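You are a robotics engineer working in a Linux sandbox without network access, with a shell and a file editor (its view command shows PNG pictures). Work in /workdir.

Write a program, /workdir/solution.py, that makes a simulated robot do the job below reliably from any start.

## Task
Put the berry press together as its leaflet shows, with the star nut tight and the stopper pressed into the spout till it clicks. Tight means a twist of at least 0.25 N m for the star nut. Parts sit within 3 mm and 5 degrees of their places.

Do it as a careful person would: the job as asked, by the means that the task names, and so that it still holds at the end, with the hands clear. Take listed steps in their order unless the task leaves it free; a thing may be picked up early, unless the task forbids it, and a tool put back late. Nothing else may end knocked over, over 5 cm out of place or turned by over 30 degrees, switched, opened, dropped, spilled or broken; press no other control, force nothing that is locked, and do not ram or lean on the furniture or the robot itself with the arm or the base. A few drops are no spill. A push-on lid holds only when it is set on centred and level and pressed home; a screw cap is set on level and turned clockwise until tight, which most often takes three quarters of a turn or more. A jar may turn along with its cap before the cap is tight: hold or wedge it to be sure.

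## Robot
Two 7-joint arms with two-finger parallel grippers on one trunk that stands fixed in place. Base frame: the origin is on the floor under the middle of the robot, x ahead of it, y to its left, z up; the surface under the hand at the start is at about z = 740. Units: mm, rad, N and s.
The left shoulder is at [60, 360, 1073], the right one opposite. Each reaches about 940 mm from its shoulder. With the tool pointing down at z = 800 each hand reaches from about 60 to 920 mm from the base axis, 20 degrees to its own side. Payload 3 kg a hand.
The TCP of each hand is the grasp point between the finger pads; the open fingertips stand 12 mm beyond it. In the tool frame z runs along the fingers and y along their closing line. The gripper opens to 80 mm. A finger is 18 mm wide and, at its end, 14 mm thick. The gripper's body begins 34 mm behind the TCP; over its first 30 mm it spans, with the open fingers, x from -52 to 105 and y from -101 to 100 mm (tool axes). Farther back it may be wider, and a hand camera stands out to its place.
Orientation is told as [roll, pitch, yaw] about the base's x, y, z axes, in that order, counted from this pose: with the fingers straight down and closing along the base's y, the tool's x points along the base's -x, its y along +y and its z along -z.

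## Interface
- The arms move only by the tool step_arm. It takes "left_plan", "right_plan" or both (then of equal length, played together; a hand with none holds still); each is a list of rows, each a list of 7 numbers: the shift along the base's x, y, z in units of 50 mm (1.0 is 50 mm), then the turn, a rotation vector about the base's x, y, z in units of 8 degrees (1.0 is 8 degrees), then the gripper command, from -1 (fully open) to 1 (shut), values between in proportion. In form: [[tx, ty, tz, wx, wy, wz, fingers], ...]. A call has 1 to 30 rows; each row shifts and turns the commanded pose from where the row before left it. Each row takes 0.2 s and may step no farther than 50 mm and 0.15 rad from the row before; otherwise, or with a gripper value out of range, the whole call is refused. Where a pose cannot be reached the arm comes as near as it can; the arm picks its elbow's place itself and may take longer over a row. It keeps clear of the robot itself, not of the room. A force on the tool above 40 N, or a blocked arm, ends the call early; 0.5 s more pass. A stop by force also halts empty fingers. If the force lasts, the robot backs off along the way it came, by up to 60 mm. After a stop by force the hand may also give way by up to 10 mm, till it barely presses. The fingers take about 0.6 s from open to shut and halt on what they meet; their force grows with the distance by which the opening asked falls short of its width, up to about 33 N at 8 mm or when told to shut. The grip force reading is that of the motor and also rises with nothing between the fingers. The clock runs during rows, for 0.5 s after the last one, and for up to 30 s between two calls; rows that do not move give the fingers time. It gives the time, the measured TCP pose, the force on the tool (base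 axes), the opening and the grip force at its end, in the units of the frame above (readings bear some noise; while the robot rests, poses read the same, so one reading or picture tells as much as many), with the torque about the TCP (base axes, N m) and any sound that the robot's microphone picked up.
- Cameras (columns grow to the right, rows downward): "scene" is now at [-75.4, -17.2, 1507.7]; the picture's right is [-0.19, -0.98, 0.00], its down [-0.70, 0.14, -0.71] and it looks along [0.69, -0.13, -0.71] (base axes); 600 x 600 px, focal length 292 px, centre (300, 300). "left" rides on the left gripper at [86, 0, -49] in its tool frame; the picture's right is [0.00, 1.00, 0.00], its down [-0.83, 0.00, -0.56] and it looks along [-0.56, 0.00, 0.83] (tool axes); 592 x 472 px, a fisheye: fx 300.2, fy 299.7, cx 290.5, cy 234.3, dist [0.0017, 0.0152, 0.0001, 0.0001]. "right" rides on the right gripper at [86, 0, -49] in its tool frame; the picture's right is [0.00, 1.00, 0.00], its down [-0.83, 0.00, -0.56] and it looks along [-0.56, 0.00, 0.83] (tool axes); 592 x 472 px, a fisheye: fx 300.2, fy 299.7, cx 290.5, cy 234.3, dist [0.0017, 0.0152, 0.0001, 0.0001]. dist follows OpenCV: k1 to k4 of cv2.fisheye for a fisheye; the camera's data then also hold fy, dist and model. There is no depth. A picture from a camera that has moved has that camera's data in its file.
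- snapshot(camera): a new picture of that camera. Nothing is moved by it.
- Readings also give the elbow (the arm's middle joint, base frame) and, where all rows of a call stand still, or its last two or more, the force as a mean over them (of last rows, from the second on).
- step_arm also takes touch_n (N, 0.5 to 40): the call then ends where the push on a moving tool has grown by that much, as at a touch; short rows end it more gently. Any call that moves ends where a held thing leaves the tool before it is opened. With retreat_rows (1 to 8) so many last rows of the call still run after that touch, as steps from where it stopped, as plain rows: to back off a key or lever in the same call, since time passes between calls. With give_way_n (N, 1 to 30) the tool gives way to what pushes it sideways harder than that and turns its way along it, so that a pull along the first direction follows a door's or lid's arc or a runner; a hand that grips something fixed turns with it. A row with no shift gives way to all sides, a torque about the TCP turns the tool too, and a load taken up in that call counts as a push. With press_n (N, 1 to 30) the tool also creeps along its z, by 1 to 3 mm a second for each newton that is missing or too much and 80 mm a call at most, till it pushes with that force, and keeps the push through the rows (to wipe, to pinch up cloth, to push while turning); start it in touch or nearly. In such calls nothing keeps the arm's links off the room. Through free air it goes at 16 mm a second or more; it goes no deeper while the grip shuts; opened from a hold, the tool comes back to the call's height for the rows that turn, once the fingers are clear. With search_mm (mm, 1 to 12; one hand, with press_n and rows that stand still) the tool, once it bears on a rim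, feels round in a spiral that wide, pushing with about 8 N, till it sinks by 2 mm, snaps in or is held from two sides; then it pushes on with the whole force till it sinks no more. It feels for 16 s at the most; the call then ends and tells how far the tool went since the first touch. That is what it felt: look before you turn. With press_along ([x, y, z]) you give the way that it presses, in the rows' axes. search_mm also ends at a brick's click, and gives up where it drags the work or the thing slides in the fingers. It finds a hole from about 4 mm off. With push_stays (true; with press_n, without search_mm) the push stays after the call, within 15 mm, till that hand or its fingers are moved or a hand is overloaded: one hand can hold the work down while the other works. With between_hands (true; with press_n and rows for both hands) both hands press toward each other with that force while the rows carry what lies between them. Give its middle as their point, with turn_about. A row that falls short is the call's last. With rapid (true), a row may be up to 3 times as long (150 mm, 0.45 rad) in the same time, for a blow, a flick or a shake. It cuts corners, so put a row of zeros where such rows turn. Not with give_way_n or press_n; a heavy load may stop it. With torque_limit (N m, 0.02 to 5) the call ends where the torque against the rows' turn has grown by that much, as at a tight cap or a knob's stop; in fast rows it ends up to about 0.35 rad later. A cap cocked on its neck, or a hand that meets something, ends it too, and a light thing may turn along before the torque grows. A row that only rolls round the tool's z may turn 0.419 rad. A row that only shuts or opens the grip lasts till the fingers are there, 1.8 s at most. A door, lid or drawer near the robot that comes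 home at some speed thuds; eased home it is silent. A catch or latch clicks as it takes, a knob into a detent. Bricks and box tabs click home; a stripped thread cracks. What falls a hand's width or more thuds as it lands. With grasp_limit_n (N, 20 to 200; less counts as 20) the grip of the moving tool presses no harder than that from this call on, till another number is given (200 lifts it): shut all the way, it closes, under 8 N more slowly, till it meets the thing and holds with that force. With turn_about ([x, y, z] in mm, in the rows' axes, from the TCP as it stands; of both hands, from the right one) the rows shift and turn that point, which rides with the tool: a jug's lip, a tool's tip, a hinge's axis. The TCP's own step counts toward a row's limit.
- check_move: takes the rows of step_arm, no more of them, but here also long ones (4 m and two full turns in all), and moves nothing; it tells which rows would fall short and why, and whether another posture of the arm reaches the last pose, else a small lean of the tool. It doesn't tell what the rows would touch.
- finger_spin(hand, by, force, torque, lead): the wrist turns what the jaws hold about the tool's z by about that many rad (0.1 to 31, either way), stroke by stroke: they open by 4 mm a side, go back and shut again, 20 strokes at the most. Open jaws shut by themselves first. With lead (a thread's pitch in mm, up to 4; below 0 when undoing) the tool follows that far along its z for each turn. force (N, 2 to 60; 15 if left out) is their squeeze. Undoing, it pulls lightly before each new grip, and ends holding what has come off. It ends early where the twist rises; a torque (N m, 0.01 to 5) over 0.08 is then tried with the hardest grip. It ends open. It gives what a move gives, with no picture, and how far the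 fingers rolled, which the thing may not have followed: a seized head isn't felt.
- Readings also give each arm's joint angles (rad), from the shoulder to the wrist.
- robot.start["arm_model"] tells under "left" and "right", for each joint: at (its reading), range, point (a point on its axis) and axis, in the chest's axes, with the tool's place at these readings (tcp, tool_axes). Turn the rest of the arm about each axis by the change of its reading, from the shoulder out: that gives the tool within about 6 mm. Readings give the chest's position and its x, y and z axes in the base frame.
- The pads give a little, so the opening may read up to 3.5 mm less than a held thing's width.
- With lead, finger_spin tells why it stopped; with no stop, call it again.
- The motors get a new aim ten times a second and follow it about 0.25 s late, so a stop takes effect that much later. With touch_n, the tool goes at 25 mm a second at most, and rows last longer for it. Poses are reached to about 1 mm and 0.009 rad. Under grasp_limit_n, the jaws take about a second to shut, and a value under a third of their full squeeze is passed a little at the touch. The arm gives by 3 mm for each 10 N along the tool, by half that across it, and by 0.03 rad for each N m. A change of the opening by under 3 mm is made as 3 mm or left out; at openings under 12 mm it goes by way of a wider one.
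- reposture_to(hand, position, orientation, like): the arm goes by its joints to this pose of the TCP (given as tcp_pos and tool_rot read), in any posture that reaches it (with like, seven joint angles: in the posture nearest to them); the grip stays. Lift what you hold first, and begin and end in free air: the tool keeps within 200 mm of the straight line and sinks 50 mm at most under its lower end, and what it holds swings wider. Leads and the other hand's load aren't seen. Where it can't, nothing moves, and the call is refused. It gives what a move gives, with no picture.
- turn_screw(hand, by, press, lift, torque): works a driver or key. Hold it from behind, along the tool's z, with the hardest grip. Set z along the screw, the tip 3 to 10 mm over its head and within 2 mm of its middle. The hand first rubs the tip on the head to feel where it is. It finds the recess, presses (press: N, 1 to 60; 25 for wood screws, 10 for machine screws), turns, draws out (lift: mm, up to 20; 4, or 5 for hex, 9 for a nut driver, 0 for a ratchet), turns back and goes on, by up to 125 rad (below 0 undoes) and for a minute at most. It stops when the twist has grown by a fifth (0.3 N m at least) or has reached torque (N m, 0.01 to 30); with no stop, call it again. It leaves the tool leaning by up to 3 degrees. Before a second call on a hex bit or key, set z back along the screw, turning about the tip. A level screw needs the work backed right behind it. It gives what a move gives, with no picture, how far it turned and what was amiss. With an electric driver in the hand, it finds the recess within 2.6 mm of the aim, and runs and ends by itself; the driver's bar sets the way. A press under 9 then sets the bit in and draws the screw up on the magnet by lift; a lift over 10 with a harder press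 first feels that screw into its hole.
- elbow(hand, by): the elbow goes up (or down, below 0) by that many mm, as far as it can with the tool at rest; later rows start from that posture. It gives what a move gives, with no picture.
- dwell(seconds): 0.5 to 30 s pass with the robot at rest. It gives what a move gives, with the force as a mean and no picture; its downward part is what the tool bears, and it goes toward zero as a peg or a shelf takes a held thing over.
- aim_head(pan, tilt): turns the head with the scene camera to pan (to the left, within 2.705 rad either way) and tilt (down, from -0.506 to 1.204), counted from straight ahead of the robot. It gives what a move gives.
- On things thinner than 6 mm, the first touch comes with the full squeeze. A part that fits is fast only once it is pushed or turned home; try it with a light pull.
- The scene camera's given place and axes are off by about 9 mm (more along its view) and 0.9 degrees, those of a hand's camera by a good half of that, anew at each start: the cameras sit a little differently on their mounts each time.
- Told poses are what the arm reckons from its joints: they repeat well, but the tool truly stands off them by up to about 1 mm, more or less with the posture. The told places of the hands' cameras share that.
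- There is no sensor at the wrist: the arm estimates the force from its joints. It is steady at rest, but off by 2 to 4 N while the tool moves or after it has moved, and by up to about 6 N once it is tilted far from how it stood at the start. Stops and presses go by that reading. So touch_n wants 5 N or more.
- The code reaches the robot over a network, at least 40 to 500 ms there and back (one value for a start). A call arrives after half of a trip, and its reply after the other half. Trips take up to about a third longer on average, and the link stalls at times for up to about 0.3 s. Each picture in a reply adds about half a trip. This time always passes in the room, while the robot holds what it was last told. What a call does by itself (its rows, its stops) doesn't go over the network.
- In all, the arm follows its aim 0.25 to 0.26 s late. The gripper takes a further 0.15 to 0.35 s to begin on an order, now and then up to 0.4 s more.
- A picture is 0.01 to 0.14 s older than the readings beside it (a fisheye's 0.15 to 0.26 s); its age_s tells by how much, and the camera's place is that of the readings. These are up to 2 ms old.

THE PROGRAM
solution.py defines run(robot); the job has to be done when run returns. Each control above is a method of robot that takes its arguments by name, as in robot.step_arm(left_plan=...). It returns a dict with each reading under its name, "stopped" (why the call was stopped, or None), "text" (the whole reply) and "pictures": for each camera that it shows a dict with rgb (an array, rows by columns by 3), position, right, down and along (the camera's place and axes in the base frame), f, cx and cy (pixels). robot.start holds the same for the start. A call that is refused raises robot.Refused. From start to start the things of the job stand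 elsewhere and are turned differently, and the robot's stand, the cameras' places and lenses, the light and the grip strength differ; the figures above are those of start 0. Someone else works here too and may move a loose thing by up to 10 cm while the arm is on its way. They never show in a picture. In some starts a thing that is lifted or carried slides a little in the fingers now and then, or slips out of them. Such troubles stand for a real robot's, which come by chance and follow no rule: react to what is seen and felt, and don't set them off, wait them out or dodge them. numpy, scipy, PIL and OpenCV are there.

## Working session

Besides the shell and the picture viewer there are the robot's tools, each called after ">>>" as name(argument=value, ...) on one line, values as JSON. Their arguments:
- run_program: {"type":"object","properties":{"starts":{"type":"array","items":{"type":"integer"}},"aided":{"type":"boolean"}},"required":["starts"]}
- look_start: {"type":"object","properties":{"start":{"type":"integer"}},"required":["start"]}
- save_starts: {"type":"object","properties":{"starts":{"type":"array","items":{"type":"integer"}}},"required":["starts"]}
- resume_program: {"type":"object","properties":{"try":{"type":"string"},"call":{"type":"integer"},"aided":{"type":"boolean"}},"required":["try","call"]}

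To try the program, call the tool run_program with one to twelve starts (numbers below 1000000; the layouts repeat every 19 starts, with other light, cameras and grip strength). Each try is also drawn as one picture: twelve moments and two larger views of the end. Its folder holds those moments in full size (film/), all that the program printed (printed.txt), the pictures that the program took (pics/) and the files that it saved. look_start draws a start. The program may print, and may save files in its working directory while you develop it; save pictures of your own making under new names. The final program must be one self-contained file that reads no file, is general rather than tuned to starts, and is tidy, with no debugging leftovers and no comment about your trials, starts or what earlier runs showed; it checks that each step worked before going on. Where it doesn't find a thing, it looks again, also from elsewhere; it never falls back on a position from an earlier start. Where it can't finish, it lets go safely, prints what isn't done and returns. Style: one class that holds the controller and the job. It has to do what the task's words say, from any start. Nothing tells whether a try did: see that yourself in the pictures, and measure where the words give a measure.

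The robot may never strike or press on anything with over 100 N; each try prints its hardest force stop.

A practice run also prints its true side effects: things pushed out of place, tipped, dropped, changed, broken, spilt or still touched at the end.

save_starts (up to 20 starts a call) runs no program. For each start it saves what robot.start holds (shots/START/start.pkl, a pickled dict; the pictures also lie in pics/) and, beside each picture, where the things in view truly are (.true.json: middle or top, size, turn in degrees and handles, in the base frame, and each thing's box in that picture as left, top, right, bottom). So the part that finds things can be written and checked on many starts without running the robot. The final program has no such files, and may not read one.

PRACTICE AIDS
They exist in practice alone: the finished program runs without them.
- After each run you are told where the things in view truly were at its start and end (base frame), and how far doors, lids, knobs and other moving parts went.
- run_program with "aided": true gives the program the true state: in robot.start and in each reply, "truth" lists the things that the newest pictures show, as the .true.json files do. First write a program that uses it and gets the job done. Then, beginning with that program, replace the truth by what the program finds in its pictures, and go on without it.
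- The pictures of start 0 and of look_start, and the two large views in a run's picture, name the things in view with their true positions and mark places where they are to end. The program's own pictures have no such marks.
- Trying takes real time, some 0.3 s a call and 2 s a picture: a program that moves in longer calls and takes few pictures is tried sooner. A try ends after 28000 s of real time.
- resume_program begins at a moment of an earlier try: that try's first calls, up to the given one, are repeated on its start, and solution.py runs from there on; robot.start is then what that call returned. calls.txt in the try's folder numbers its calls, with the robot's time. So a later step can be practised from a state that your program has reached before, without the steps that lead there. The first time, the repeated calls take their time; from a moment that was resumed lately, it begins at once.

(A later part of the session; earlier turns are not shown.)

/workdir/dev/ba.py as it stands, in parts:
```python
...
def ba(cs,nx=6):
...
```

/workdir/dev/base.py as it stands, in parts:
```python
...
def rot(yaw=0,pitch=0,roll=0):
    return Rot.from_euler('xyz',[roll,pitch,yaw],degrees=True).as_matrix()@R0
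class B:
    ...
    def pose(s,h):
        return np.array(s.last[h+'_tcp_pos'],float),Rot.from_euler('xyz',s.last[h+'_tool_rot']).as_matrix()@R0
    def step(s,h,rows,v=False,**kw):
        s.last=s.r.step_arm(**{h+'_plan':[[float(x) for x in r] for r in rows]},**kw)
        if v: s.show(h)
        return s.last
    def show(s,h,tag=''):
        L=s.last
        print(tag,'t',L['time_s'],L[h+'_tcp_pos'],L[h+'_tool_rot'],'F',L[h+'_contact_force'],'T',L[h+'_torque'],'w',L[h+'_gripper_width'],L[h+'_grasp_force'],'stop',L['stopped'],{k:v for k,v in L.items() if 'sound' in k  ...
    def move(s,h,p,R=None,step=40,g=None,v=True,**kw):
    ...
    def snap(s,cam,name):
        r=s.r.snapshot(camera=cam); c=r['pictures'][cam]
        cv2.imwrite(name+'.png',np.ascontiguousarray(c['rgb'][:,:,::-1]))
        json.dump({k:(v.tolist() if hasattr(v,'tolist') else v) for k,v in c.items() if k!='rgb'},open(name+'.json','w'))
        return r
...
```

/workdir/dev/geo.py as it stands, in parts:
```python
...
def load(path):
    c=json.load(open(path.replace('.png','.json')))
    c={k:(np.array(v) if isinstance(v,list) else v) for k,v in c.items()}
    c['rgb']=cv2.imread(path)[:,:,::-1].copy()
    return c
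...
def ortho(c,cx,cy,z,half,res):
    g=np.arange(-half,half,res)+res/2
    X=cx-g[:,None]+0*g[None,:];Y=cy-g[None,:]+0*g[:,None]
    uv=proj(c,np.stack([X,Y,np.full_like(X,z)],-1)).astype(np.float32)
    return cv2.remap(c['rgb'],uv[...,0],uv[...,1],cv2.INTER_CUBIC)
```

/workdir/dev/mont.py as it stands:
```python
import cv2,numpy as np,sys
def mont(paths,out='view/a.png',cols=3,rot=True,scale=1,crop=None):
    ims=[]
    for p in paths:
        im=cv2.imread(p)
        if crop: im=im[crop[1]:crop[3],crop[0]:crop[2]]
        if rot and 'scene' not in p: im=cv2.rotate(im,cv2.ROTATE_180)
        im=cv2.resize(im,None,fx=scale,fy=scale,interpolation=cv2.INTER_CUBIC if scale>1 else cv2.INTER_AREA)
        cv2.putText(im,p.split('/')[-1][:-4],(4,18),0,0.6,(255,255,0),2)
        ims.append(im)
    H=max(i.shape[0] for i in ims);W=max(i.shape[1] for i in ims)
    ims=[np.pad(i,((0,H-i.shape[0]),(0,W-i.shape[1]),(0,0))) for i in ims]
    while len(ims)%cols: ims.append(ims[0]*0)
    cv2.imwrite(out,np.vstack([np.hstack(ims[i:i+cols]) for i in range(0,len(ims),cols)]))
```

>>> run_program(starts=[0])

```text
start 0: the program ran to its end; ended at 203 s after 98 calls; force stops 1, the hardest at 40 N; side effects: none; picture: runs/004_start0/film.png
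truly, at the start (base frame, mm): oak stave middle [639.0, 258.0, 796.0], turned -98.0 degrees; oak stave middle [633.0, 219.0, 796.0], turned -98.0 degrees; oak stave middle [627.0, 179.0, 796.0], turned -98.0 degrees; oak stave middle [622.0, 140.0, 796.0], turned -98.0 degrees; oak stave middle [681.0, 252.0, 796.0], turned -98.0 degrees; oak stave middle [675.0, 213.0, 796.0], turned -98.0 degrees; oak stave middle [669.0, 173.0, 796.0], turned -98.0 degrees; oak stave middle [663.0, 133.0, 796.0], turned -98.0 degrees; oak stave middle [722.0, 246.0, 796.0], turned -98.0 degrees; oak stave middle [716.0, 207.0, 796.0], turned -98.0 degrees; oak stave middle [710.0, 167.0, 796.0], turned -98.0 degrees; oak stave middle [705.0, 127.0, 796.0], turned -98.0 degrees; drain disc middle [462.0, -237.0, 750.0], turned 135.0 degrees; beech plunger middle [441.0, -451.0, 766.0], turned 154.0 degrees; basket hoop middle [663.0, -254.0, 749.0], turned 119.0 degrees; walnut spacer middle [665.0, -433.0, 751.0], turned -83.0 degrees
truly, at the end (base frame, mm): oak stave middle [639.0, 258.0, 796.0], turned -98.0 degrees; oak stave middle [633.0, 219.0, 796.0], turned -98.0 degrees; oak stave middle [627.0, 179.0, 796.0], turned -98.0 degrees; oak stave middle [622.0, 140.0, 796.0], turned -98.0 degrees; oak stave middle [681.0, 252.0, 796.0], turned -98.0 degrees; oak stave middle [675.0, 213.0, 796.0], turned -98.0 degrees; oak stave middle [669.0, 173.0, 796.0], turned -98.0 degrees; oak stave middle [663.0, 133.0, 796.0], turned -98.0 degrees; oak stave middle [722.0, 246.0, 796.0], turned -98.0 degrees; oak stave middle [716.0, 207.0, 796.0], turned -98.0 degrees; oak stave middle [710.0, 167.0, 796.0], turned -98.0 degrees; oak stave middle [705.0, 127.0, 796.0],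 turned -98.0 degrees; drain disc middle [462.0, -237.0, 750.0], turned 135.0 degrees; beech plunger middle [441.0, -451.0, 766.0], turned 154.0 degrees; basket hoop middle [663.0, -254.0, 749.0], turned 119.0 degrees; walnut spacer middle [665.0, -433.0, 751.0], turned -83.0 degrees
0 (left hand): the force on the tool changed by as much as was asked; the commanded pose now lies on the row's line, as far along as the tool got"]
spindle at tool x=-40 y=0 t 157.6 [519.1, -58.2, 878.4] [0.0, 0.004, -0.004] F [1.2, 0.3, -1.2] T [-0.02, 0.27, 0.0] w 15.9 0.1 stop stopped in row 20 (left hand): the force on the tool changed by as much as was asked; the commanded pose now lies on the row's line, as far along as the tool got {}
    ["left joints allow a turn about the tool's z of: [5.061, -1.92]", 'stops so far: 1, the hardest at 40 N', "stopped in row 20 (left hand): the force on the tool changed by as much as was asked; the commanded pose now lies on the row's line, as far along as the tool got"]
spindle at tool x=-50 y=0 t 166.9 [509.4, -59.0, 878.1] [0.0, -0.001, -0.002] F [-0.2, -1.4, -1.4] T [0.15, -0.02, -0.03] w 15.9 0.0 stop stopped in row 20 (left hand): the force on the tool changed by as much as was asked; the commanded pose now lies on the row's line, as far along as the tool got {}
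    ["left joints allow a turn about the tool's z of: [5.061, -1.92]", 'stops so far: 1, the hardest at 40 N', "stopped in row 20 (left hand): the force on the tool changed by as much as was asked; the commanded pose now lies on the row's line, as far along as the tool got"]
spindle at tool x=-60 y=0 t 178.3 [498.9, -57.8, 830.4] [0.0, 0.002, 0.0] F [-1.3, -1.5, -0.3] T [0.26, 0.19, 0.11] w 15.9 0.0 stop None {}
    ["left joints allow a turn about the tool's z of: [5.061, -1.92]", 'stops so far: 1, the hardest at 40 N']
spindle at tool x=60 y=0 t 189.8 [619.2, -57.9, 848.4] [-0.002, 0.0, 0.0] F [-0.3, -2.6, -2.6] T [0.33, 0.06, -0.02] w 15.9 0.1 stop stopped in row 28 (left hand): the force on the tool changed by as much as was asked; the commanded pose now lies on the row's line, as far along as the tool got {}
    ["left joints allow a turn about the tool's z of: [4.712, -1.745]", 'stops so far: 1, the hardest at 40 N', "stopped in row 28 (left hand): the force on the tool changed by as much as was asked; the commanded pose now lies on the row's line, as far along as the tool got"]
x t 199.6 [524.4, -58.3, 900.3] [0.009, 0.005, 0.0] F [-0.7, -1.6, -0.7] T [0.23, 0.05, 0.13] w 15.9 0.0 stop None {}
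    ["left joints allow a turn about the tool's z of: [4.887, -1.396]", 'stops so far: 1, the hardest at 40 N']
move [ 450  200 1000] t 203.1 [449.5, 200.7, 1000.2] [-0.007, -0.005, -0.002] F [1.2, -2.3, -2.0] T [0.23, 0.36, 0.11] w 15.9 0.1 stop None {}
```

```bash
cd /workdir; grep -v "^    \[" runs/004_start0/printed.txt | cut -c1-230; python3 -c "
import sys; sys.path.insert(0,'dev')
from mont import mont
d='runs/004_start0/'
mont([d+n+'.png' for n in 'h0 h1 h2'.split()],crop=(150,130,450,400),scale=2)
"
```

```text
move [ 500  100 1050] t 1.9 [499.7, 99.9, 1050.3] [0.0, 0.0, 0.002] F [0.8, -0.4, -1.9] T [0.15, 0.19, 0.13] w 22.1 0.0 stop None {}
move [ 500 -250 1100] t 5.3 [500.3, -248.7, 1099.7] [-0.007, -0.962, 1.58] F [-2.2, -0.2, 0.5] T [0.27, -0.04, -0.39] w 80.1 0.0 stop None {}
move [ 480.  -100.5 1122.3] t 7.0 [480.8, -101.3, 1122.5] [0.004, -0.956, 1.567] F [-0.4, -1.8, 1.0] T [0.18, -0.01, -0.12] w 80.1 0.1 stop None {}
move [ 500  100 1050] t 10.7 [500.1, 100.4, 1050.1] [0.002, 0.002, 1.574] F [0.6, -0.6, -1.6] T [0.2, 0.19, 0.02] w 22.1 0.0 stop None {}
move [ 500  100 1050] t 14.4 [500.5, 100.2, 1050.3] [-0.007, 0.0, -0.004] F [0.1, -1.0, -2.6] T [0.23, 0.18, 0.05] w 22.1 0.1 stop None {}
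move [ 500  100 1050] t 17.6 [500.1, 100.4, 1050.2] [0.002, -0.005, -1.571] F [0.0, -1.6, -1.6] T [0.2, 0.13, 0.07] w 22.1 0.0 stop None {}
move [ 500  100 1050] t 21.4 [500.0, 99.9, 1050.2] [0.002, -0.002, 0.004] F [-0.4, -0.4, -0.7] T [0.08, 0.02, -0.03] w 22.1 0.1 stop None {}
move [ 450 -400 1050] t 24.8 [449.8, -400.5, 1050.2] [0.002, 0.0, -0.005] F [0.2, 0.2, -0.2] T [0.01, 0.23, -0.1] w 80.1 0.1 stop None {}
move [ 559  -58 1000] t 26.6 [558.8, -57.8, 1000.1] [0.002, 0.005, 0.0] F [0.5, -1.1, -1.2] T [0.31, 0.14, 0.09] w 0.0 24.6 stop None {}
tip on spindle t 32.3 [559.2, -58.8, 935.7] [-0.002, -0.002, 0.0] F [1.3, -0.9, 1.1] T [0.19, 0.3, 0.08] w 0.0 25.2 stop stopped in row 8 (left hand): the force on the tool changed by as much as was asked; the commanded pose now l
palm centre t 43.8 [559.2, -57.4, 889.1] [0.005, 0.002, 0.0] F [0.3, -0.9, 0.2] T [0.18, 0.24, 0.13] w 79.6 0.1 stop stopped in row 27 (left hand): the force on the tool changed by as much as was asked; the commanded pose now lies
spindle at tool x=0 y=-60 t 53.5 [559.0, 1.9, 888.8] [-0.004, -0.003, -0.002] F [1.1, -1.6, -1.0] T [0.2, 0.24, 0.03] w 15.9 0.1 stop stopped in row 18 (left hand): the force on the tool changed by as much as was asked; the comman
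spindle at tool x=0 y=60 t 63.1 [558.2, -119.1, 889.0] [0.0, -0.003, 0.0] F [0.4, -1.5, -0.4] T [0.23, 0.21, 0.0] w 15.9 0.1 stop stopped in row 18 (left hand): the force on the tool changed by as much as was asked; the commanded 
spindle at tool x=15 y=-60 t 72.4 [574.4, 1.9, 889.1] [0.007, 0.004, 0.0] F [-3.3, 2.2, 2.7] T [-0.4, 0.08, -0.04] w 15.9 0.0 stop stopped in row 17 (left hand): the force on the tool passed its limit at 40 N (the readings are fro
spindle at tool x=25 y=-60 t 83.5 [584.2, 1.7, 830.9] [-0.005, -0.001, 0.002] F [1.0, -1.1, 2.9] T [0.01, 0.19, 0.2] w 15.9 0.1 stop None {}
spindle at tool x=35 y=-60 t 95.0 [594.2, 1.9, 829.9] [-0.002, -0.003, 0.0] F [0.1, -0.9, -1.0] T [0.21, 0.1, 0.11] w 15.9 0.0 stop None {}
spindle at tool x=-15 y=-60 t 104.5 [544.5, 1.3, 888.7] [-0.005, 0.003, 0.0] F [-0.6, -1.5, 0.3] T [0.29, 0.16, 0.07] w 15.9 0.0 stop stopped in row 18 (left hand): the force on the tool changed by as much as was asked; the comman
spindle at tool x=-25 y=-60 t 115.7 [533.7, 1.9, 830.2] [-0.004, -0.005, 0.0] F [-0.7, -0.5, -1.0] T [0.06, 0.03, 0.12] w 15.9 0.0 stop None {}
spindle at tool x=-35 y=-60 t 127.1 [523.6, 1.5, 830.1] [0.002, 0.005, 0.006] F [-0.4, -0.5, -0.9] T [0.14, 0.0, 0.17] w 15.9 0.0 stop None {}
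spindle at tool x=-45 y=-60 t 138.6 [513.5, 1.7, 829.6] [0.003, 0.005, -0.004] F [-0.2, -0.2, -1.9] T [0.02, 0.14, 0.03] w 15.9 0.1 stop None {}
spindle at tool x=-30 y=0 t 148.5 [529.0, -58.3, 878.1] [0.0, -0.005, 0.005] F [-0.7, -0.8, -0.1] T [0.2, 0.06, 0.22] w 15.9 0.0 stop stopped in row 20 (left hand): the force on the tool changed by as much as was asked; the comman
spindle at tool x=-40 y=0 t 157.6 [519.1, -58.2, 878.4] [0.0, 0.004, -0.004] F [1.2, 0.3, -1.2] T [-0.02, 0.27, 0.0] w 15.9 0.1 stop stopped in row 20 (left hand): the force on the tool changed by as much as was asked; the command
spindle at tool x=-50 y=0 t 166.9 [509.4, -59.0, 878.1] [0.0, -0.001, -0.002] F [-0.2, -1.4, -1.4] T [0.15, -0.02, -0.03] w 15.9 0.0 stop stopped in row 20 (left hand): the force on the tool changed by as much as was asked; the co
spindle at tool x=-60 y=0 t 178.3 [498.9, -57.8, 830.4] [0.0, 0.002, 0.0] F [-1.3, -1.5, -0.3] T [0.26, 0.19, 0.11] w 15.9 0.0 stop None {}
spindle at tool x=60 y=0 t 189.8 [619.2, -57.9, 848.4] [-0.002, 0.0, 0.0] F [-0.3, -2.6, -2.6] T [0.33, 0.06, -0.02] w 15.9 0.1 stop stopped in row 28 (left hand): the force on the tool changed by as much as was asked; the command
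x t 199.6 [524.4, -58.3, 900.3] [0.009, 0.005, 0.0] F [-0.7, -1.6, -0.7] T [0.23, 0.05, 0.13] w 15.9 0.0 stop None {}
move [ 450  200 1000] t 203.1 [449.5, 200.7, 1000.2] [-0.007, -0.005, -0.002] F [1.2, -2.3, -2.0] T [0.23, 0.36, 0.11] w 15.9 0.1 stop None {}
```

View /workdir/view/a.png

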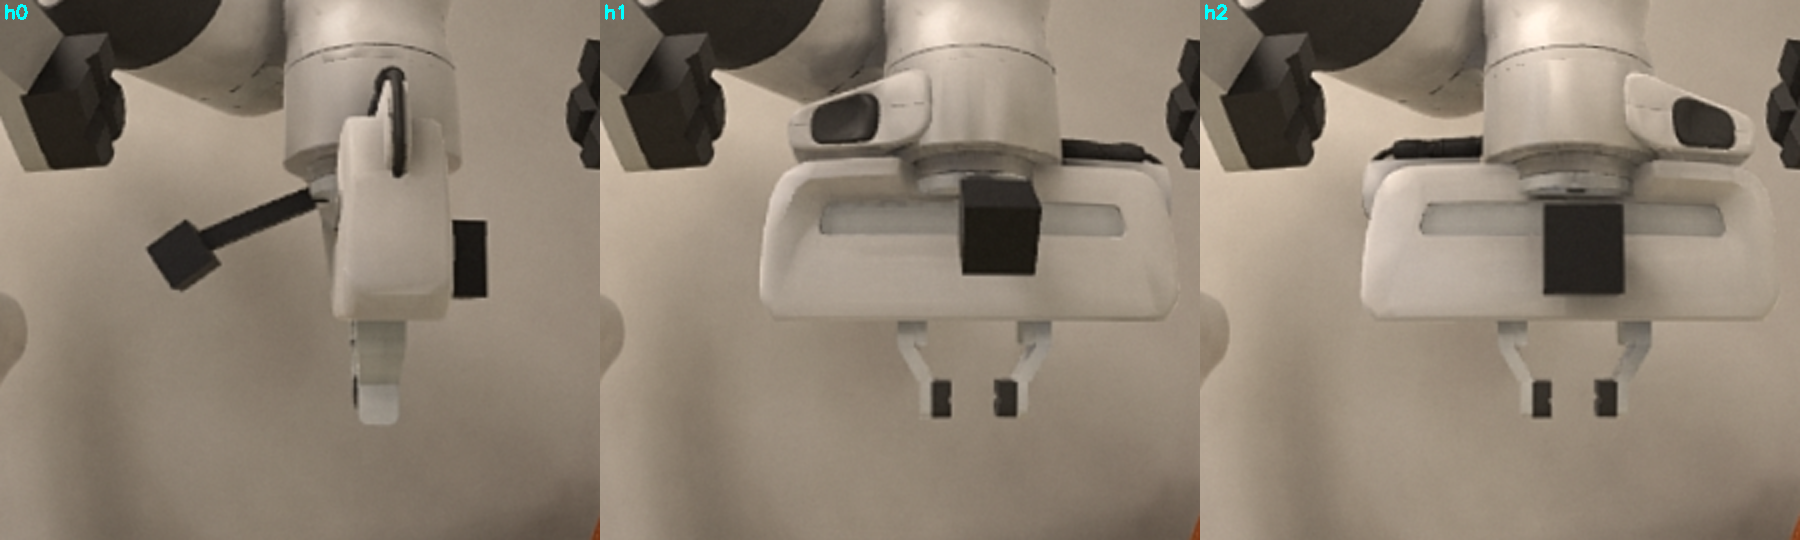

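```bash
cd /workdir
cat dev/base.py > solution.py; cat >> solution.py <<'EOF'
def run(robot):
    b=B(robot); h='left'
    P,R=b.pose(h); st={'P':P,'R':R}
    def go(p,R,n=None,tag='',still=0,**kw):
        d=np.array(p,float)-st['P']; w=Rot.from_matrix(R@st['R'].T).as_rotvec()
        n=n or int(max(1,np.ceil(np.linalg.norm(d)/40),np.ceil(np.linalg.norm(w)/0.14)))
        b.step(h,[list(d/n/50)+list(np.degrees(w)/n/8)+[-1]]*n+[[0]*6+[-1]]*still,**kw)
        st['P']=np.array(p,float); st['R']=R
        q,Q=b.pose(h)
        print(tag,b.last['time_s'],np.round(p,1),'err',(q-st['P']).round(1),(Rot.from_matrix(Q@R.T).as_rotvec()*1000).round(0),b.last[h+'_contact_force'],b.last[h+'_joint angles'],b.last['stopped'],b.last.get("left joints allow a turn about the tool's z of"))
    b.move('right',[450,-400,1050],rot())
    go([560,0,1000],rot())
    for i in range(3): go([560,0,1000],rot(),tag='zero')
    for i in range(1,7): go([560+0.3*i,0,1000],rot(),tag='x.3')
    for i in range(1,7): go([561.8,-0.5*i,1000],rot(),tag='y.5')
    for i in range(1,7): go([561.8,-3,1000-5*i],rot(),n=3,tag='z5')
    for i in range(1,4): go([561.8,-3,970+10*i],rot(),n=3,tag='z10 still',still=4)
    for i in range(1,4): go([561.8,-3,1000],rot(pitch=0.2*i),tag='pitch')
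    for y in (60,120,150,180,120,0,-60,-120,-150,-180,-90,0):
        go([560+60*np.cos(np.radians(y+180)),-58+60*np.sin(np.radians(y+180)),1000],rot(y),tag='yaw%d'%y)
    print(b.last['text'])
    r=robot.check_move(left_plan=[[2,0,0,0,0,0,-1],[4,0,0,0,0,0,-1],[4,0,0,0,0,0,-1]]); print(r)
    r=robot.check_move(left_plan=[[1,0,0,0,0,0,-1]]); print(r)
    t=time.time(); x=0
    for i in range(20000000): x+=i
    print('cpu',time.time()-t, robot.dwell(seconds=0.5)['time_s'])
EOF
```

```text
(no output)
```

>>> run_program(starts=[0])

```text
start 0: the program ran to its end; ended at 73 s after 44 calls; force stops 0; side effects: none; picture: runs/005_start0/film.png
truly, at the start (base frame, mm): oak stave middle [639.0, 258.0, 796.0], turned -98.0 degrees; oak stave middle [633.0, 219.0, 796.0], turned -98.0 degrees; oak stave middle [627.0, 179.0, 796.0], turned -98.0 degrees; oak stave middle [622.0, 140.0, 796.0], turned -98.0 degrees; oak stave middle [681.0, 252.0, 796.0], turned -98.0 degrees; oak stave middle [675.0, 213.0, 796.0], turned -98.0 degrees; oak stave middle [669.0, 173.0, 796.0], turned -98.0 degrees; oak stave middle [663.0, 133.0, 796.0], turned -98.0 degrees; oak stave middle [722.0, 246.0, 796.0], turned -98.0 degrees; oak stave middle [716.0, 207.0, 796.0], turned -98.0 degrees; oak stave middle [710.0, 167.0, 796.0], turned -98.0 degrees; oak stave middle [705.0, 127.0, 796.0], turned -98.0 degrees; drain disc middle [462.0, -237.0, 750.0], turned 135.0 degrees; beech plunger middle [441.0, -451.0, 766.0], turned 154.0 degrees; basket hoop middle [663.0, -254.0, 749.0], turned 119.0 degrees; walnut spacer middle [665.0, -433.0, 751.0], turned -83.0 degrees
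truly, at the end (base frame, mm): oak stave middle [639.0, 258.0, 796.0], turned -98.0 degrees; oak stave middle [633.0, 219.0, 796.0], turned -98.0 degrees; oak stave middle [627.0, 179.0, 796.0], turned -98.0 degrees; oak stave middle [622.0, 140.0, 796.0], turned -98.0 degrees; oak stave middle [681.0, 252.0, 796.0], turned -98.0 degrees; oak stave middle [675.0, 213.0, 796.0], turned -98.0 degrees; oak stave middle [669.0, 173.0, 796.0], turned -98.0 degrees; oak stave middle [663.0, 133.0, 796.0], turned -98.0 degrees; oak stave middle [722.0, 246.0, 796.0], turned -98.0 degrees; oak stave middle [716.0, 207.0, 796.0], turned -98.0 degrees; oak stave middle [710.0, 167.0, 796.0], turned -98.0 degrees; oak stave middle [705.0, 127.0, 796.0], turned -98.0 degrees; drain disc middle [462.0, -237.0, 750.0], turned 135.0 degrees; beech plunger middle [441.0, -451.0, 766.0], turned 154.0 degrees; basket hoop middle [663.0, -254.0, 749.0], turned 119.0 degrees; walnut spacer middle [665.0, -433.0, 751.0], turned -83.0 degrees
0 53.3 [ 500.  -58. 1000.] err [-41.4 -51.4  -1.1] [   -2.    -3. -1236.] [1.7, -1.7, -1.6] [1.99, 1.375, -1.728, 1.799, 1.347, 1.676, -1.073] None [2.618, -3.142]
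yaw-60 55.8 [ 530.   -6. 1000.] err [-41.2 -50.7  -0.7] [   -5.     0. -1232.] [0.2, -3.5, -0.9] [1.951, 1.3, -1.698, 1.869, 1.278, 1.613, -2.222] None [1.92, -4.189]
yaw-120 58.5 [ 590.   -6. 1000.] err [-41.  -51.2  -1. ] [    2.     3. -1234.] [-0.2, -1.0, -0.9] [1.766, 1.21, -1.59, 1.691, 1.206, 1.546, -3.253] None [0.349, -5.236]
yaw-150 60.3 [ 612.  -28. 1000.] err [-41.2 -50.6  -0.6] [    4.    -0. -1231.] [0.9, -1.0, -0.7] [1.639, 0.958, -1.319, 1.576, 0.941, 1.363, -3.637] None [0.0, -5.76]
yaw-180 62.8 [ 620.  -58. 1000.] err [-40.5 -50.8  -1.1] [-2.000e+00  1.000e+00 -1.229e+03] [0.1, -0.5, -2.6] [0.752, 0.532, -0.023, 1.503, 0.016, 1.108, -3.646] None [0.0, -6.109]
yaw-90 66.0 [ 560.    2. 1000.] err [-40.7 -51.1  -1.5] [-1.000e+00 -2.000e+00 -1.221e+03] [0.9, -1.2, -3.2] [0.946, 0.276, -0.234, 1.904, 0.079, 0.967, -2.117] None [1.571, -4.712]
yaw0 70.0 [ 500.  -58. 1000.] err [-40.5 -50.7  -0.8] [ 1.000e+00 -3.000e+00 -1.232e+03] [-0.3, -1.1, -3.0] [1.204, 0.288, -0.365, 1.901, 0.122, 0.972, -0.449] None [3.316, -2.618]
time_s: 70.0
left_tcp_pos: [459.5, -108.7, 999.2]
left_tool_rot: [0.002, -0.002, -1.232]
left_contact_force: [-0.3, -1.1, -3.0]
left_torque: [0.08, -0.03, 0.08]
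left_gripper_width: 80.1
left_grasp_force: 0.1
left_joint angles: [1.204, 0.288, -0.365, 1.901, 0.122, 0.972, -0.449]
left_elbow: [146.0, 218.1, 1353.9]
right_tcp_pos: [449.5, -399.4, 1050.3]
right_tool_rot: [0.0, 0.0, -0.002]
right_contact_force: [-0.5, -0.3, 0.3]
right_torque: [0.21, 0.08, -0.01]
right_gripper_width: 80.1
right_grasp_force: 0.1
right_joint angles: [0.056, -0.461, -0.15, 2.59, -0.079, 1.009, -0.037]
right_elbow: [-7.0, -376.1, 1391.9]
left joints allow a turn about the tool's z of: [3.316, -2.618]
chest position: [0.1, 0.0, 1073.2]
chest axes: [[1.0, 0.0, 0.0], [0.0, 1.0, 0.0001], [0.0, -0.0001, 1.0]]
head pan, tilt: [-0.192, 0.789]
{'stopped': None, 'text': 'left hand would fall short: row 2, 3 (row 2: the arm is stretched; short by 57.0 mm and 0.0 rad; no clear posture reaches the last pose from here)', 'left hand would fall short': 'row 2, 3 (row 2: the arm is stretched; short by 57.0 mm and 0.0 rad; no clear posture reaches the last pose from here)', 'pictures': {}}
{'stopped': None, 'text': 'every row is in reach', 'every row is in reach': '', 'pictures': {}}
cpu 1.136505365371704 73.2
```

```bash
cd /workdir; cut -c1-600 runs/005_start0/printed.txt | grep -v "^right_\|^left_\|^chest"
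```

```text
move [ 450 -400 1050] t 1.9 [448.9, -400.0, 1050.4] [0.003, 0.0, 0.0] F [0.0, -0.4, -0.5] T [0.04, 0.11, -0.03] w 80.1 0.0 stop None {}
 4.2 [ 560    0 1000] err [-0.8 -0.6  0.2] [2. 0. 0.] [0.7, -0.1, -2.1] [0.382, 0.281, 0.262, 1.895, -0.089, 0.977, 0.684] None [4.887, -1.396]
zero 5.2 [ 560    0 1000] err [-0.6  0.4  0.1] [0. 0. 0.] [0.8, -0.5, -1.9] [0.38, 0.279, 0.264, 1.899, -0.087, 0.976, 0.681] None [4.887, -1.396]
zero 6.3 [ 560    0 1000] err [-0.6  0.4  0. ] [0. 0. 0.] [0.9, -0.4, -2.0] [0.38, 0.279, 0.264, 1.899, -0.087, 0.976, 0.681] None [4.887, -1.396]
zero 7.3 [ 560    0 1000] err [-0.6  0.4  0. ] [0. 0. 0.] [0.9, -0.5, -1.9] [0.38, 0.279, 0.264, 1.899, -0.087, 0.976, 0.681] None [4.887, -1.396]
x.3 8.4 [ 560.3    0.  1000. ] err [0.1 0.  0.3] [0. 0. 0.] [0.0, 0.0, -2.0] [0.38, 0.283, 0.262, 1.894, -0.087, 0.976, 0.681] None [4.887, -1.396]
x.3 9.4 [ 560.6    0.  1000. ] err [-0.1  0.   0.4] [0. 0. 0.] [0.0, -0.1, -2.1] [0.38, 0.281, 0.262, 1.895, -0.087, 0.976, 0.681] None [4.887, -1.396]
x.3 10.4 [ 560.9    0.  1000. ] err [-0.4  0.   0.3] [0. 0. 0.] [0.1, -0.1, -2.1] [0.38, 0.283, 0.262, 1.895, -0.087, 0.976, 0.681] None [4.887, -1.396]
x.3 11.5 [ 561.2    0.  1000. ] err [ 0.1 -0.1  0.2] [0. 0. 0.] [-0.6, 0.0, -2.2] [0.38, 0.284, 0.262, 1.89, -0.087, 0.977, 0.681] None [4.887, -1.396]
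x.3 12.5 [ 561.5    0.  1000. ] err [-0.2 -0.1  0.3] [0. 0. 0.] [-0.5, -0.1, -2.1] [0.38, 0.284, 0.262, 1.89, -0.087, 0.977, 0.681] None [4.887, -1.396]
x.3 13.6 [ 561.8    0.  1000. ] err [-0.4 -0.1  0.2] [0. 0. 0.] [-0.4, 0.0, -1.9] [0.38, 0.284, 0.262, 1.89, -0.087, 0.977, 0.681] None [4.887, -1.396]
y.5 14.6 [ 5.618e+02 -5.000e-01  1.000e+03] err [-0.4  0.4  0.2] [0. 0. 0.] [-0.5, 0.0, -2.0] [0.38, 0.284, 0.262, 1.89, -0.087, 0.977, 0.681] None [4.887, -1.396]
y.5 15.6 [ 561.8   -1.  1000. ] err [-0.5  0.9  0.2] [0. 0. 0.] [-0.6, 0.0, -2.0] [0.38, 0.284, 0.262, 1.89, -0.087, 0.977, 0.681] None [4.887, -1.396]
y.5 16.7 [ 561.8   -1.5 1000. ] err [-0.8  0.4 -0.1] [0. 0. 0.] [0.0, 0.3, -2.4] [0.382, 0.286, 0.262, 1.888, -0.089, 0.977, 0.682] None [4.887, -1.396]
y.5 17.7 [ 561.8   -2.  1000. ] err [-0.7  0.9 -0.1] [0. 0. 0.] [-0.1, 0.3, -2.4] [0.38, 0.286, 0.262, 1.888, -0.089, 0.977, 0.682] None [4.887, -1.396]
y.5 18.7 [ 561.8   -2.5 1000. ] err [-0.3 -0.1  0.1] [0. 0. 0.] [-0.1, 0.0, -2.7] [0.382, 0.288, 0.262, 1.885, -0.089, 0.979, 0.684] None [4.887, -1.396]
y.5 19.8 [ 561.8   -3.  1000. ] err [-0.2  0.4  0.2] [0. 0. 0.] [0.0, 0.2, -2.8] [0.382, 0.288, 0.262, 1.885, -0.089, 0.979, 0.684] None [4.887, -1.396]
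z5 21.4 [561.8  -3.  995. ] err [-0.1  0.4  0.5] [0. 0. 0.] [-0.2, -0.4, -1.2] [0.384, 0.295, 0.262, 1.888, -0.091, 0.969, 0.686] None [4.887, -1.396]
z5 22.8 [561.8  -3.  990. ] err [-0.1  0.5  0.1] [0. 0. 0.] [0.3, -0.1, -0.1] [0.384, 0.302, 0.26, 1.894, -0.094, 0.958, 0.688] None [4.887, -1.396]
z5 24.2 [561.8  -3.  985. ] err [-0.1  0.4  0.1] [0. 0. 0.] [0.9, -0.5, -0.1] [0.384, 0.309, 0.26, 1.899, -0.096, 0.948, 0.689] None [4.887, -1.396]
z5 25.7 [561.8  -3.  980. ] err [-0.1  0.3 -0.4] [0. 0. 0.] [1.1, -0.2, -0.4] [0.386, 0.316, 0.258, 1.902, -0.099, 0.935, 0.691] None [4.887, -1.396]
z5 27.1 [561.8  -3.  975. ] err [-0.3  0.4 -0.4] [0. 0. 0.] [0.5, -1.4, -0.2] [0.386, 0.321, 0.258, 1.908, -0.101, 0.925, 0.693] None [4.887, -1.396]
z5 28.5 [561.8  -3.  970. ] err [-0.1  0.1 -0.1] [0. 0. 0.] [0.6, -1.4, -0.3] [0.387, 0.328, 0.257, 1.911, -0.103, 0.915, 0.695] None [4.887, -1.396]
z10 still 30.8 [561.8  -3.  980. ] err [-0.3  0.4 -0.9] [0. 0. 0.] [0.8, -1.2, -2.1] [0.386, 0.316, 0.258, 1.904, -0.099, 0.934, 0.691] None [4.887, -1.396]
z10 still 33.0 [561.8  -3.  990. ] err [ 0.1  0.3 -0.9] [0. 0. 0.] [0.9, -1.6, -2.7] [0.386, 0.302, 0.26, 1.895, -0.094, 0.956, 0.688] None [4.887, -1.396]
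z10 still 35.3 [ 561.8   -3.  1000. ] err [-0.2  0.4 -0.7] [0. 0. 0.] [1.2, -0.8, -2.1] [0.384, 0.291, 0.262, 1.885, -0.089, 0.977, 0.684] None [4.887, -1.396]
pitch 36.4 [ 561.8   -3.  1000. ] err [-0.2  0.4 -0.7] [ 0. -3.  0.] [1.2, -0.7, -2.0] [0.384, 0.29, 0.262, 1.885, -0.089, 0.977, 0.684] None [4.887, -1.396]
pitch 37.5 [ 561.8   -3.  1000. ] err [-0.3  0.5 -0.7] [ 2.  2. -0.] [0.4, -0.9, -1.6] [0.382, 0.295, 0.262, 1.878, -0.086, 0.99, 0.681] None [4.887, -1.396]
pitch 38.6 [ 561.8   -3.  1000. ] err [-0.2  0.4 -0.7] [ 2. -1. -0.] [0.5, -1.1, -1.7] [0.382, 0.295, 0.262, 1.878, -0.086, 0.99, 0.682] None [4.887, -1.396]
yaw60 41.0 [ 530. -110. 1000.] err [-0.4 -0.3 -0.7] [ 2. -1.  4.] [1.9, -1.8, -1.7] [0.644, 0.422, 0.166, 1.679, -0.079, 1.047, 1.885] None [5.934, -0.175]
yaw120 44.3 [ 590. -110. 1000.] err [-11.4   1.   -1.6] [  -2.   -1. -185.] [-1.3, -1.2, 0.2] [1.574, 1.536, -1.834, 1.414, 1.58, 1.836, 2.068] None [5.585, 0.0]
yaw150 46.0 [ 612.  -88. 1000.] err [-33.2 -21.7  -0.7] [   0.    0. -707.] [-1.0, -0.6, -0.5] [1.573, 1.534, -1.834, 1.408, 1.578, 1.836, 2.07] None [5.585, 0.0]
yaw180 47.1 [ 620.  -58. 1000.] err [-41.3 -51.7  -0.9] [    0.     0. -1233.] [-1.0, -0.6, -0.5] [1.573, 1.534, -1.834, 1.408, 1.578, 1.836, 2.07] None [5.585, 0.0]
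yaw120 49.5 [ 590. -110. 1000.] err [-41.3 -51.8  -0.9] [   -2.    -2. -1232.] [1.5, -0.8, -2.2] [1.628, 1.412, -1.7, 1.328, 1.447, 1.731, 1.143] None [4.712, -0.873]
yaw0 53.3 [ 500.  -58. 1000.] err [-41.4 -51.4  -1.1] [   -2.    -3. -1236.] [1.7, -1.7, -1.6] [1.99, 1.375, -1.728, 1.799, 1.347, 1.676, -1.073] None [2.618, -3.142]
yaw-60 55.8 [ 530.   -6. 1000.] err [-41.2 -50.7  -0.7] [   -5.     0. -1232.] [0.2, -3.5, -0.9] [1.951, 1.3, -1.698, 1.869, 1.278, 1.613, -2.222] None [1.92, -4.189]
yaw-120 58.5 [ 590.   -6. 1000.] err [-41.  -51.2  -1. ] [    2.     3. -1234.] [-0.2, -1.0, -0.9] [1.766, 1.21, -1.59, 1.691, 1.206, 1.546, -3.253] None [0.349, -5.236]
yaw-150 60.3 [ 612.  -28. 1000.] err [-41.2 -50.6  -0.6] [    4.    -0. -1231.] [0.9, -1.0, -0.7] [1.639, 0.958, -1.319, 1.576, 0.941, 1.363, -3.637] None [0.0, -5.76]
yaw-180 62.8 [ 620.  -58. 1000.] err [-40.5 -50.8  -1.1] [-2.000e+00  1.000e+00 -1.229e+03] [0.1, -0.5, -2.6] [0.752, 0.532, -0.023, 1.503, 0.016, 1.108, -3.646] None [0.0, -6.109]
yaw-90 66.0 [ 560.    2. 1000.] err [-40.7 -51.1  -1.5] [-1.000e+00 -2.000e+00 -1.221e+03] [0.9, -1.2, -3.2] [0.946, 0.276, -0.234, 1.904, 0.079, 0.967, -2.117] None [1.571, -4.712]
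yaw0 70.0 [ 500.  -58. 1000.] err [-40.5 -50.7  -0.8] [ 1.000e+00 -3.000e+00 -1.232e+03] [-0.3, -1.1, -3.0] [1.204, 0.288, -0.365, 1.901, 0.122, 0.972, -0.449] None [3.316, -2.618]
time_s: 70.0
left joints allow a turn about the tool's z of: [3.316, -2.618]
head pan, tilt: [-0.192, 0.789]
{'stopped': None, 'text': 'left hand would fall short: row 2, 3 (row 2: the arm is stretched; short by 57.0 mm and 0.0 rad; no clear posture reaches the last pose from here)', 'left hand would fall short': 'row 2, 3 (row 2: the arm is stretched; short by 57.0 mm and 0.0 rad; no clear posture reaches the last pose from here)', 'pictures': {}}
{'stopped': None, 'text': 'every row is in reach', 'every row is in reach': '', 'pictures': {}}
cpu 1.136505365371704 73.2
```

```bash
cd /workdir
cat dev/base.py > solution.py; cat >> solution.py <<'EOF'
def run(robot):
    b=B(robot); h='left'
    b.move('right',[450,-400,1050],rot())
    b.move(h,[490,-58,1000],rot())
    b.move(h,[490,-58,880],rot())
    k=0
    for d in [(0,0,0)]+[(0,.25,0)]*8+[(.25,0,0)]*8+[(0,-.25,0)]*8+[(0,0,-2)]*5:
        b.step(h,[[d[0]/50,d[1]/50,d[2]/50,0,0,0,-1]]*1+[[0]*6+[-1]]); b.show(h); b.snap(h,'q%02d'%k); k+=1
EOF
```

```text
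(no output)
```

>>> run_program(starts=[0])

```text
start 0: the program ran to its end; ended at 60 s after 63 calls; force stops 0; side effects: none; picture: runs/006_start0/film.png
truly, at the start (base frame, mm): oak stave middle [639.0, 258.0, 796.0], turned -98.0 degrees; oak stave middle [633.0, 219.0, 796.0], turned -98.0 degrees; oak stave middle [627.0, 179.0, 796.0], turned -98.0 degrees; oak stave middle [622.0, 140.0, 796.0], turned -98.0 degrees; oak stave middle [681.0, 252.0, 796.0], turned -98.0 degrees; oak stave middle [675.0, 213.0, 796.0], turned -98.0 degrees; oak stave middle [669.0, 173.0, 796.0], turned -98.0 degrees; oak stave middle [663.0, 133.0, 796.0], turned -98.0 degrees; oak stave middle [722.0, 246.0, 796.0], turned -98.0 degrees; oak stave middle [716.0, 207.0, 796.0], turned -98.0 degrees; oak stave middle [710.0, 167.0, 796.0], turned -98.0 degrees; oak stave middle [705.0, 127.0, 796.0], turned -98.0 degrees; drain disc middle [462.0, -237.0, 750.0], turned 135.0 degrees; beech plunger middle [441.0, -451.0, 766.0], turned 154.0 degrees; basket hoop middle [663.0, -254.0, 749.0], turned 119.0 degrees; walnut spacer middle [665.0, -433.0, 751.0], turned -83.0 degrees
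truly, at the end (base frame, mm): oak stave middle [639.0, 258.0, 796.0], turned -98.0 degrees; oak stave middle [633.0, 219.0, 796.0], turned -98.0 degrees; oak stave middle [627.0, 179.0, 796.0], turned -98.0 degrees; oak stave middle [622.0, 140.0, 796.0], turned -98.0 degrees; oak stave middle [681.0, 252.0, 796.0], turned -98.0 degrees; oak stave middle [675.0, 213.0, 796.0], turned -98.0 degrees; oak stave middle [669.0, 173.0, 796.0], turned -98.0 degrees; oak stave middle [663.0, 133.0, 796.0], turned -98.0 degrees; oak stave middle [722.0, 246.0, 796.0], turned -98.0 degrees; oak stave middle [716.0, 207.0, 796.0], turned -98.0 degrees; oak stave middle [710.0, 167.0, 796.0], turned -98.0 degrees; oak stave middle [705.0, 127.0, 796.0], turned -98.0 degrees; drain disc middle [462.0, -237.0, 750.0], turned 135.0 degrees; beech plunger middle [441.0, -451.0, 766.0], turned 154.0 degrees; basket hoop middle [663.0, -254.0, 749.0], turned 119.0 degrees; walnut spacer middle [665.0, -433.0, 751.0], turned -83.0 degrees
 -0.9, -0.5] T [0.24, 0.12, 0.15] w 80.1 0.0 stop None {}
 t 21.5 [490.0, -56.2, 880.1] [0.0, 0.0, 0.0] F [0.3, -1.0, -0.6] T [0.24, 0.09, 0.15] w 80.1 0.1 stop None {}
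 t 23.3 [490.0, -56.2, 880.1] [0.0, 0.0, 0.0] F [0.4, -1.0, -0.6] T [0.25, 0.11, 0.15] w 80.1 0.1 stop None {}
 t 25.1 [490.0, -56.2, 880.1] [0.0, 0.0, 0.0] F [0.5, -1.0, -0.7] T [0.24, 0.12, 0.15] w 80.1 0.0 stop None {}
 t 27.0 [491.1, -55.4, 879.9] [0.0, 0.0, 0.0] F [-0.2, -1.7, -0.1] T [0.37, 0.06, 0.13] w 80.1 0.0 stop None {}
 t 28.9 [491.0, -55.4, 879.9] [0.0, 0.0, 0.0] F [-0.3, -1.6, -0.2] T [0.38, 0.04, 0.13] w 80.1 0.0 stop None {}
 t 30.7 [491.0, -55.4, 879.9] [0.0, 0.0, 0.0] F [-0.2, -1.8, -0.2] T [0.39, 0.05, 0.13] w 80.1 0.0 stop None {}
 t 32.5 [491.0, -55.4, 879.9] [0.0, 0.0, 0.0] F [-0.2, -1.8, -0.2] T [0.39, 0.05, 0.12] w 80.1 0.0 stop None {}
 t 34.3 [491.0, -55.4, 879.9] [0.0, 0.0, 0.0] F [-0.3, -1.8, -0.2] T [0.39, 0.05, 0.13] w 80.1 0.2 stop None {}
 t 36.1 [491.0, -55.4, 879.9] [0.0, 0.0, 0.0] F [-0.2, -1.8, -0.2] T [0.38, 0.05, 0.12] w 80.1 0.1 stop None {}
 t 37.8 [492.3, -55.8, 879.9] [0.0, 0.0, 0.0] F [-0.6, -0.9, -0.4] T [0.3, -0.01, 0.07] w 80.1 0.0 stop None {}
 t 39.6 [492.2, -55.8, 879.9] [0.0, 0.0, 0.0] F [-0.7, -0.9, -0.2] T [0.3, -0.02, 0.08] w 80.1 0.0 stop None {}
 t 41.3 [491.8, -56.4, 880.1] [0.0, 0.0, 0.0] F [0.2, -0.9, -0.4] T [0.31, 0.06, 0.06] w 80.1 0.1 stop None {}
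 t 43.1 [491.8, -56.4, 880.1] [0.0, 0.0, 0.0] F [0.1, -0.8, -0.3] T [0.31, 0.04, 0.06] w 80.1 0.0 stop None {}
 t 44.8 [491.8, -56.4, 880.1] [0.0, 0.0, 0.0] F [0.0, -0.7, -0.1] T [0.29, 0.04, 0.06] w 80.1 0.1 stop None {}
 t 46.6 [491.8, -56.4, 880.1] [0.0, 0.0, 0.0] F [0.1, -0.8, -0.4] T [0.3, 0.05, 0.05] w 80.1 0.0 stop None {}
 t 48.4 [491.9, -56.9, 880.2] [0.0, 0.0, 0.0] F [0.3, -0.2, -0.5] T [0.23, 0.07, 0.08] w 80.1 0.1 stop None {}
 t 50.3 [491.8, -57.8, 880.0] [0.0, 0.0, 0.0] F [0.3, -0.2, -0.7] T [0.25, 0.08, 0.09] w 80.1 0.1 stop None {}
 t 52.0 [491.7, -57.6, 878.0] [0.0, 0.0, 0.0] F [1.0, -1.4, 0.0] T [0.31, 0.1, 0.1] w 80.1 0.1 stop None {}
 t 53.7 [491.7, -57.5, 876.0] [0.0, 0.0, 0.0] F [0.4, -1.2, 1.2] T [0.23, 0.1, 0.1] w 80.1 0.0 stop None {}
 t 55.5 [491.7, -57.8, 874.2] [0.0, 0.0, 0.0] F [0.2, -1.6, 0.5] T [0.31, 0.13, 0.08] w 80.1 0.1 stop None {}
 t 57.3 [491.8, -57.6, 872.2] [0.0, 0.0, 0.0] F [-0.1, -1.5, 0.8] T [0.22, 0.12, 0.07] w 80.1 0.0 stop None {}
 t 59.0 [491.9, -57.7, 870.3] [0.0, 0.0, 0.0] F [-0.2, -0.7, 1.0] T [0.14, 0.11, 0.11] w 80.1 0.1 stop None {}
```

```bash
cd /workdir; cat > dev/t2.py <<'EOF'
import sys; sys.path.insert(0,'dev')
from geo import *
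d='runs/006_start0/'
cs=[load(d+'q%02d.png'%k) for k in range(30)]
L=[l for l in open(d+'printed.txt') if l.startswith(' t')]
def o(c): return cv2.cvtColor(ortho(c,535,-58,781,50,0.25),cv2.COLOR_RGB2GRAY).astype(np.float32)
a=o(cs[0])
for c,l in zip(cs,L):
    W=np.eye(2,3,dtype=np.float32)
    _,W=cv2.findTransformECC(a,o(c),W,cv2.MOTION_TRANSLATION,(3,100,1e-6),None,5)
    print(l.split(' F ')[0],'cam',(c['position']-cs[0]['position']).round(1),c['along'],'apparent shift of base',(-W[::-1,2]*.25).round(2))
EOF
python3 dev/t2.py
```

```text
 t 7.4 [489.8, -57.0, 880.0] [0.0, 0.0, 0.0] cam [0. 0. 0.] [ 0.5629  0.0017 -0.8266] apparent shift of base [0. 0.]
 t 9.2 [489.8, -57.0, 880.0] [0.0, 0.0, 0.0] cam [0. 0. 0.] [ 0.5629  0.0017 -0.8266] apparent shift of base [ 0.03 -0.  ]
 t 10.9 [489.8, -57.0, 880.0] [0.0, 0.0, 0.0] cam [0. 0. 0.] [ 0.5628  0.0017 -0.8266] apparent shift of base [0.01 0.01]
 t 12.7 [489.8, -57.0, 880.0] [0.0, 0.0, 0.0] cam [0. 0. 0.] [ 0.5629  0.0017 -0.8266] apparent shift of base [0.02 0.01]
 t 14.4 [490.0, -56.2, 880.1] [0.0, 0.0, 0.0] cam [0.3 0.9 0.1] [ 0.5629  0.0019 -0.8265] apparent shift of base [ 0.19 -0.12]
 t 16.1 [490.0, -56.2, 880.1] [0.0, 0.0, 0.0] cam [0.3 1.  0.1] [ 0.5629  0.0019 -0.8265] apparent shift of base [ 0.24 -0.02]
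 t 17.9 [490.0, -56.2, 880.1] [0.0, 0.0, 0.0] cam [0.3 1.  0.1] [ 0.5628  0.002  -0.8265] apparent shift of base [ 0.22 -0.04]
 t 19.7 [490.0, -56.2, 880.1] [0.0, 0.0, 0.0] cam [0.3 1.  0.1] [ 0.5628  0.002  -0.8265] apparent shift of base [ 0.24 -0.04]
 t 21.5 [490.0, -56.2, 880.1] [0.0, 0.0, 0.0] cam [0.3 1.  0.1] [ 0.5629  0.0019 -0.8265] apparent shift of base [ 0.24 -0.03]
 t 23.3 [490.0, -56.2, 880.1] [0.0, 0.0, 0.0] cam [0.3 1.  0.1] [ 0.5629  0.0019 -0.8265] apparent shift of base [ 0.25 -0.04]
 t 25.1 [490.0, -56.2, 880.1] [0.0, 0.0, 0.0] cam [0.3 1.  0.1] [ 0.5629  0.0019 -0.8265] apparent shift of base [ 0.24 -0.02]
 t 27.0 [491.1, -55.4, 879.9] [0.0, 0.0, 0.0] cam [1.4 1.9 0. ] [ 0.5629  0.0017 -0.8266] apparent shift of base [ 0.14 -0.04]
 t 28.9 [491.0, -55.4, 879.9] [0.0, 0.0, 0.0] cam [1.4 1.9 0.1] [ 0.5629  0.0016 -0.8265] apparent shift of base [ 0.18 -0.01]
 t 30.7 [491.0, -55.4, 879.9] [0.0, 0.0, 0.0] cam [1.4 1.9 0.1] [ 0.563   0.0017 -0.8265] apparent shift of base [ 0.2 -0. ]
 t 32.5 [491.0, -55.4, 879.9] [0.0, 0.0, 0.0] cam [1.4 1.9 0.1] [ 0.5629  0.0016 -0.8265] apparent shift of base [ 0.19 -0.01]
 t 34.3 [491.0, -55.4, 879.9] [0.0, 0.0, 0.0] cam [1.4 1.9 0.1] [ 0.5629  0.0017 -0.8265] apparent shift of base [ 0.2  -0.01]
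 t 36.1 [491.0, -55.4, 879.9] [0.0, 0.0, 0.0] cam [1.4 1.9 0.1] [ 0.563   0.0016 -0.8265] apparent shift of base [0.19 0.  ]
 t 37.8 [492.3, -55.8, 879.9] [0.0, 0.0, 0.0] cam [ 2.2  1.7 -0.1] [ 0.5629  0.0018 -0.8265] apparent shift of base [-0.08  0.06]
 t 39.6 [492.2, -55.8, 879.9] [0.0, 0.0, 0.0] cam [2.2 1.7 0. ] [ 0.563   0.0017 -0.8264] apparent shift of base [-0.07  0.05]
 t 41.3 [491.8, -56.4, 880.1] [0.0, 0.0, 0.0] cam [2.2 0.5 0. ] [ 0.5628  0.002  -0.8266] apparent shift of base [ 0.17 -0.14]
 t 43.1 [491.8, -56.4, 880.1] [0.0, 0.0, 0.0] cam [2.3 0.5 0. ] [ 0.5629  0.002  -0.8265] apparent shift of base [ 0.26 -0.12]
 t 44.8 [491.8, -56.4, 880.1] [0.0, 0.0, 0.0] cam [2.3 0.5 0.1] [ 0.5628  0.0019 -0.8265] apparent shift of base [ 0.29 -0.11]
 t 46.6 [491.8, -56.4, 880.1] [0.0, 0.0, 0.0] cam [2.2 0.5 0.1] [ 0.5629  0.0019 -0.8265] apparent shift of base [ 0.21 -0.1 ]
 t 48.4 [491.9, -56.9, 880.2] [0.0, 0.0, 0.0] cam [ 2.  -0.6  0.1] [ 0.5631  0.0021 -0.8264] apparent shift of base [ 0.08 -0.21]
 t 50.3 [491.8, -57.8, 880.0] [0.0, 0.0, 0.0] cam [ 2.  -0.6  0.1] [ 0.5631  0.002  -0.8264] apparent shift of base [ 0.19 -0.3 ]
 t 52.0 [491.7, -57.6, 878.0] [0.0, 0.0, 0.0] cam [ 2.  -0.3 -2.1] [ 0.563   0.0018 -0.8264] apparent shift of base [ 0.13 -0.01]
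 t 53.7 [491.7, -57.5, 876.0] [0.0, 0.0, 0.0] cam [ 1.8 -0.3 -3.9] [ 0.563   0.0018 -0.8264] apparent shift of base [0.06 0.01]
 t 55.5 [491.7, -57.8, 874.2] [0.0, 0.0, 0.0] cam [ 2.  -0.2 -6.1] [ 0.5628  0.0018 -0.8266] apparent shift of base [0.09 0.13]
 t 57.3 [491.8, -57.6, 872.2] [0.0, 0.0, 0.0] cam [ 2.1 -0.3 -7.7] [ 0.563   0.002  -0.8265] apparent shift of base [0.47 0.1 ]
 t 59.0 [491.9, -57.7, 870.3] [0.0, 0.0, 0.0] cam [ 1.9 -0.4 -9.9] [ 0.563   0.0016 -0.8265] apparent shift of base [ 0.17 -0.09]
```

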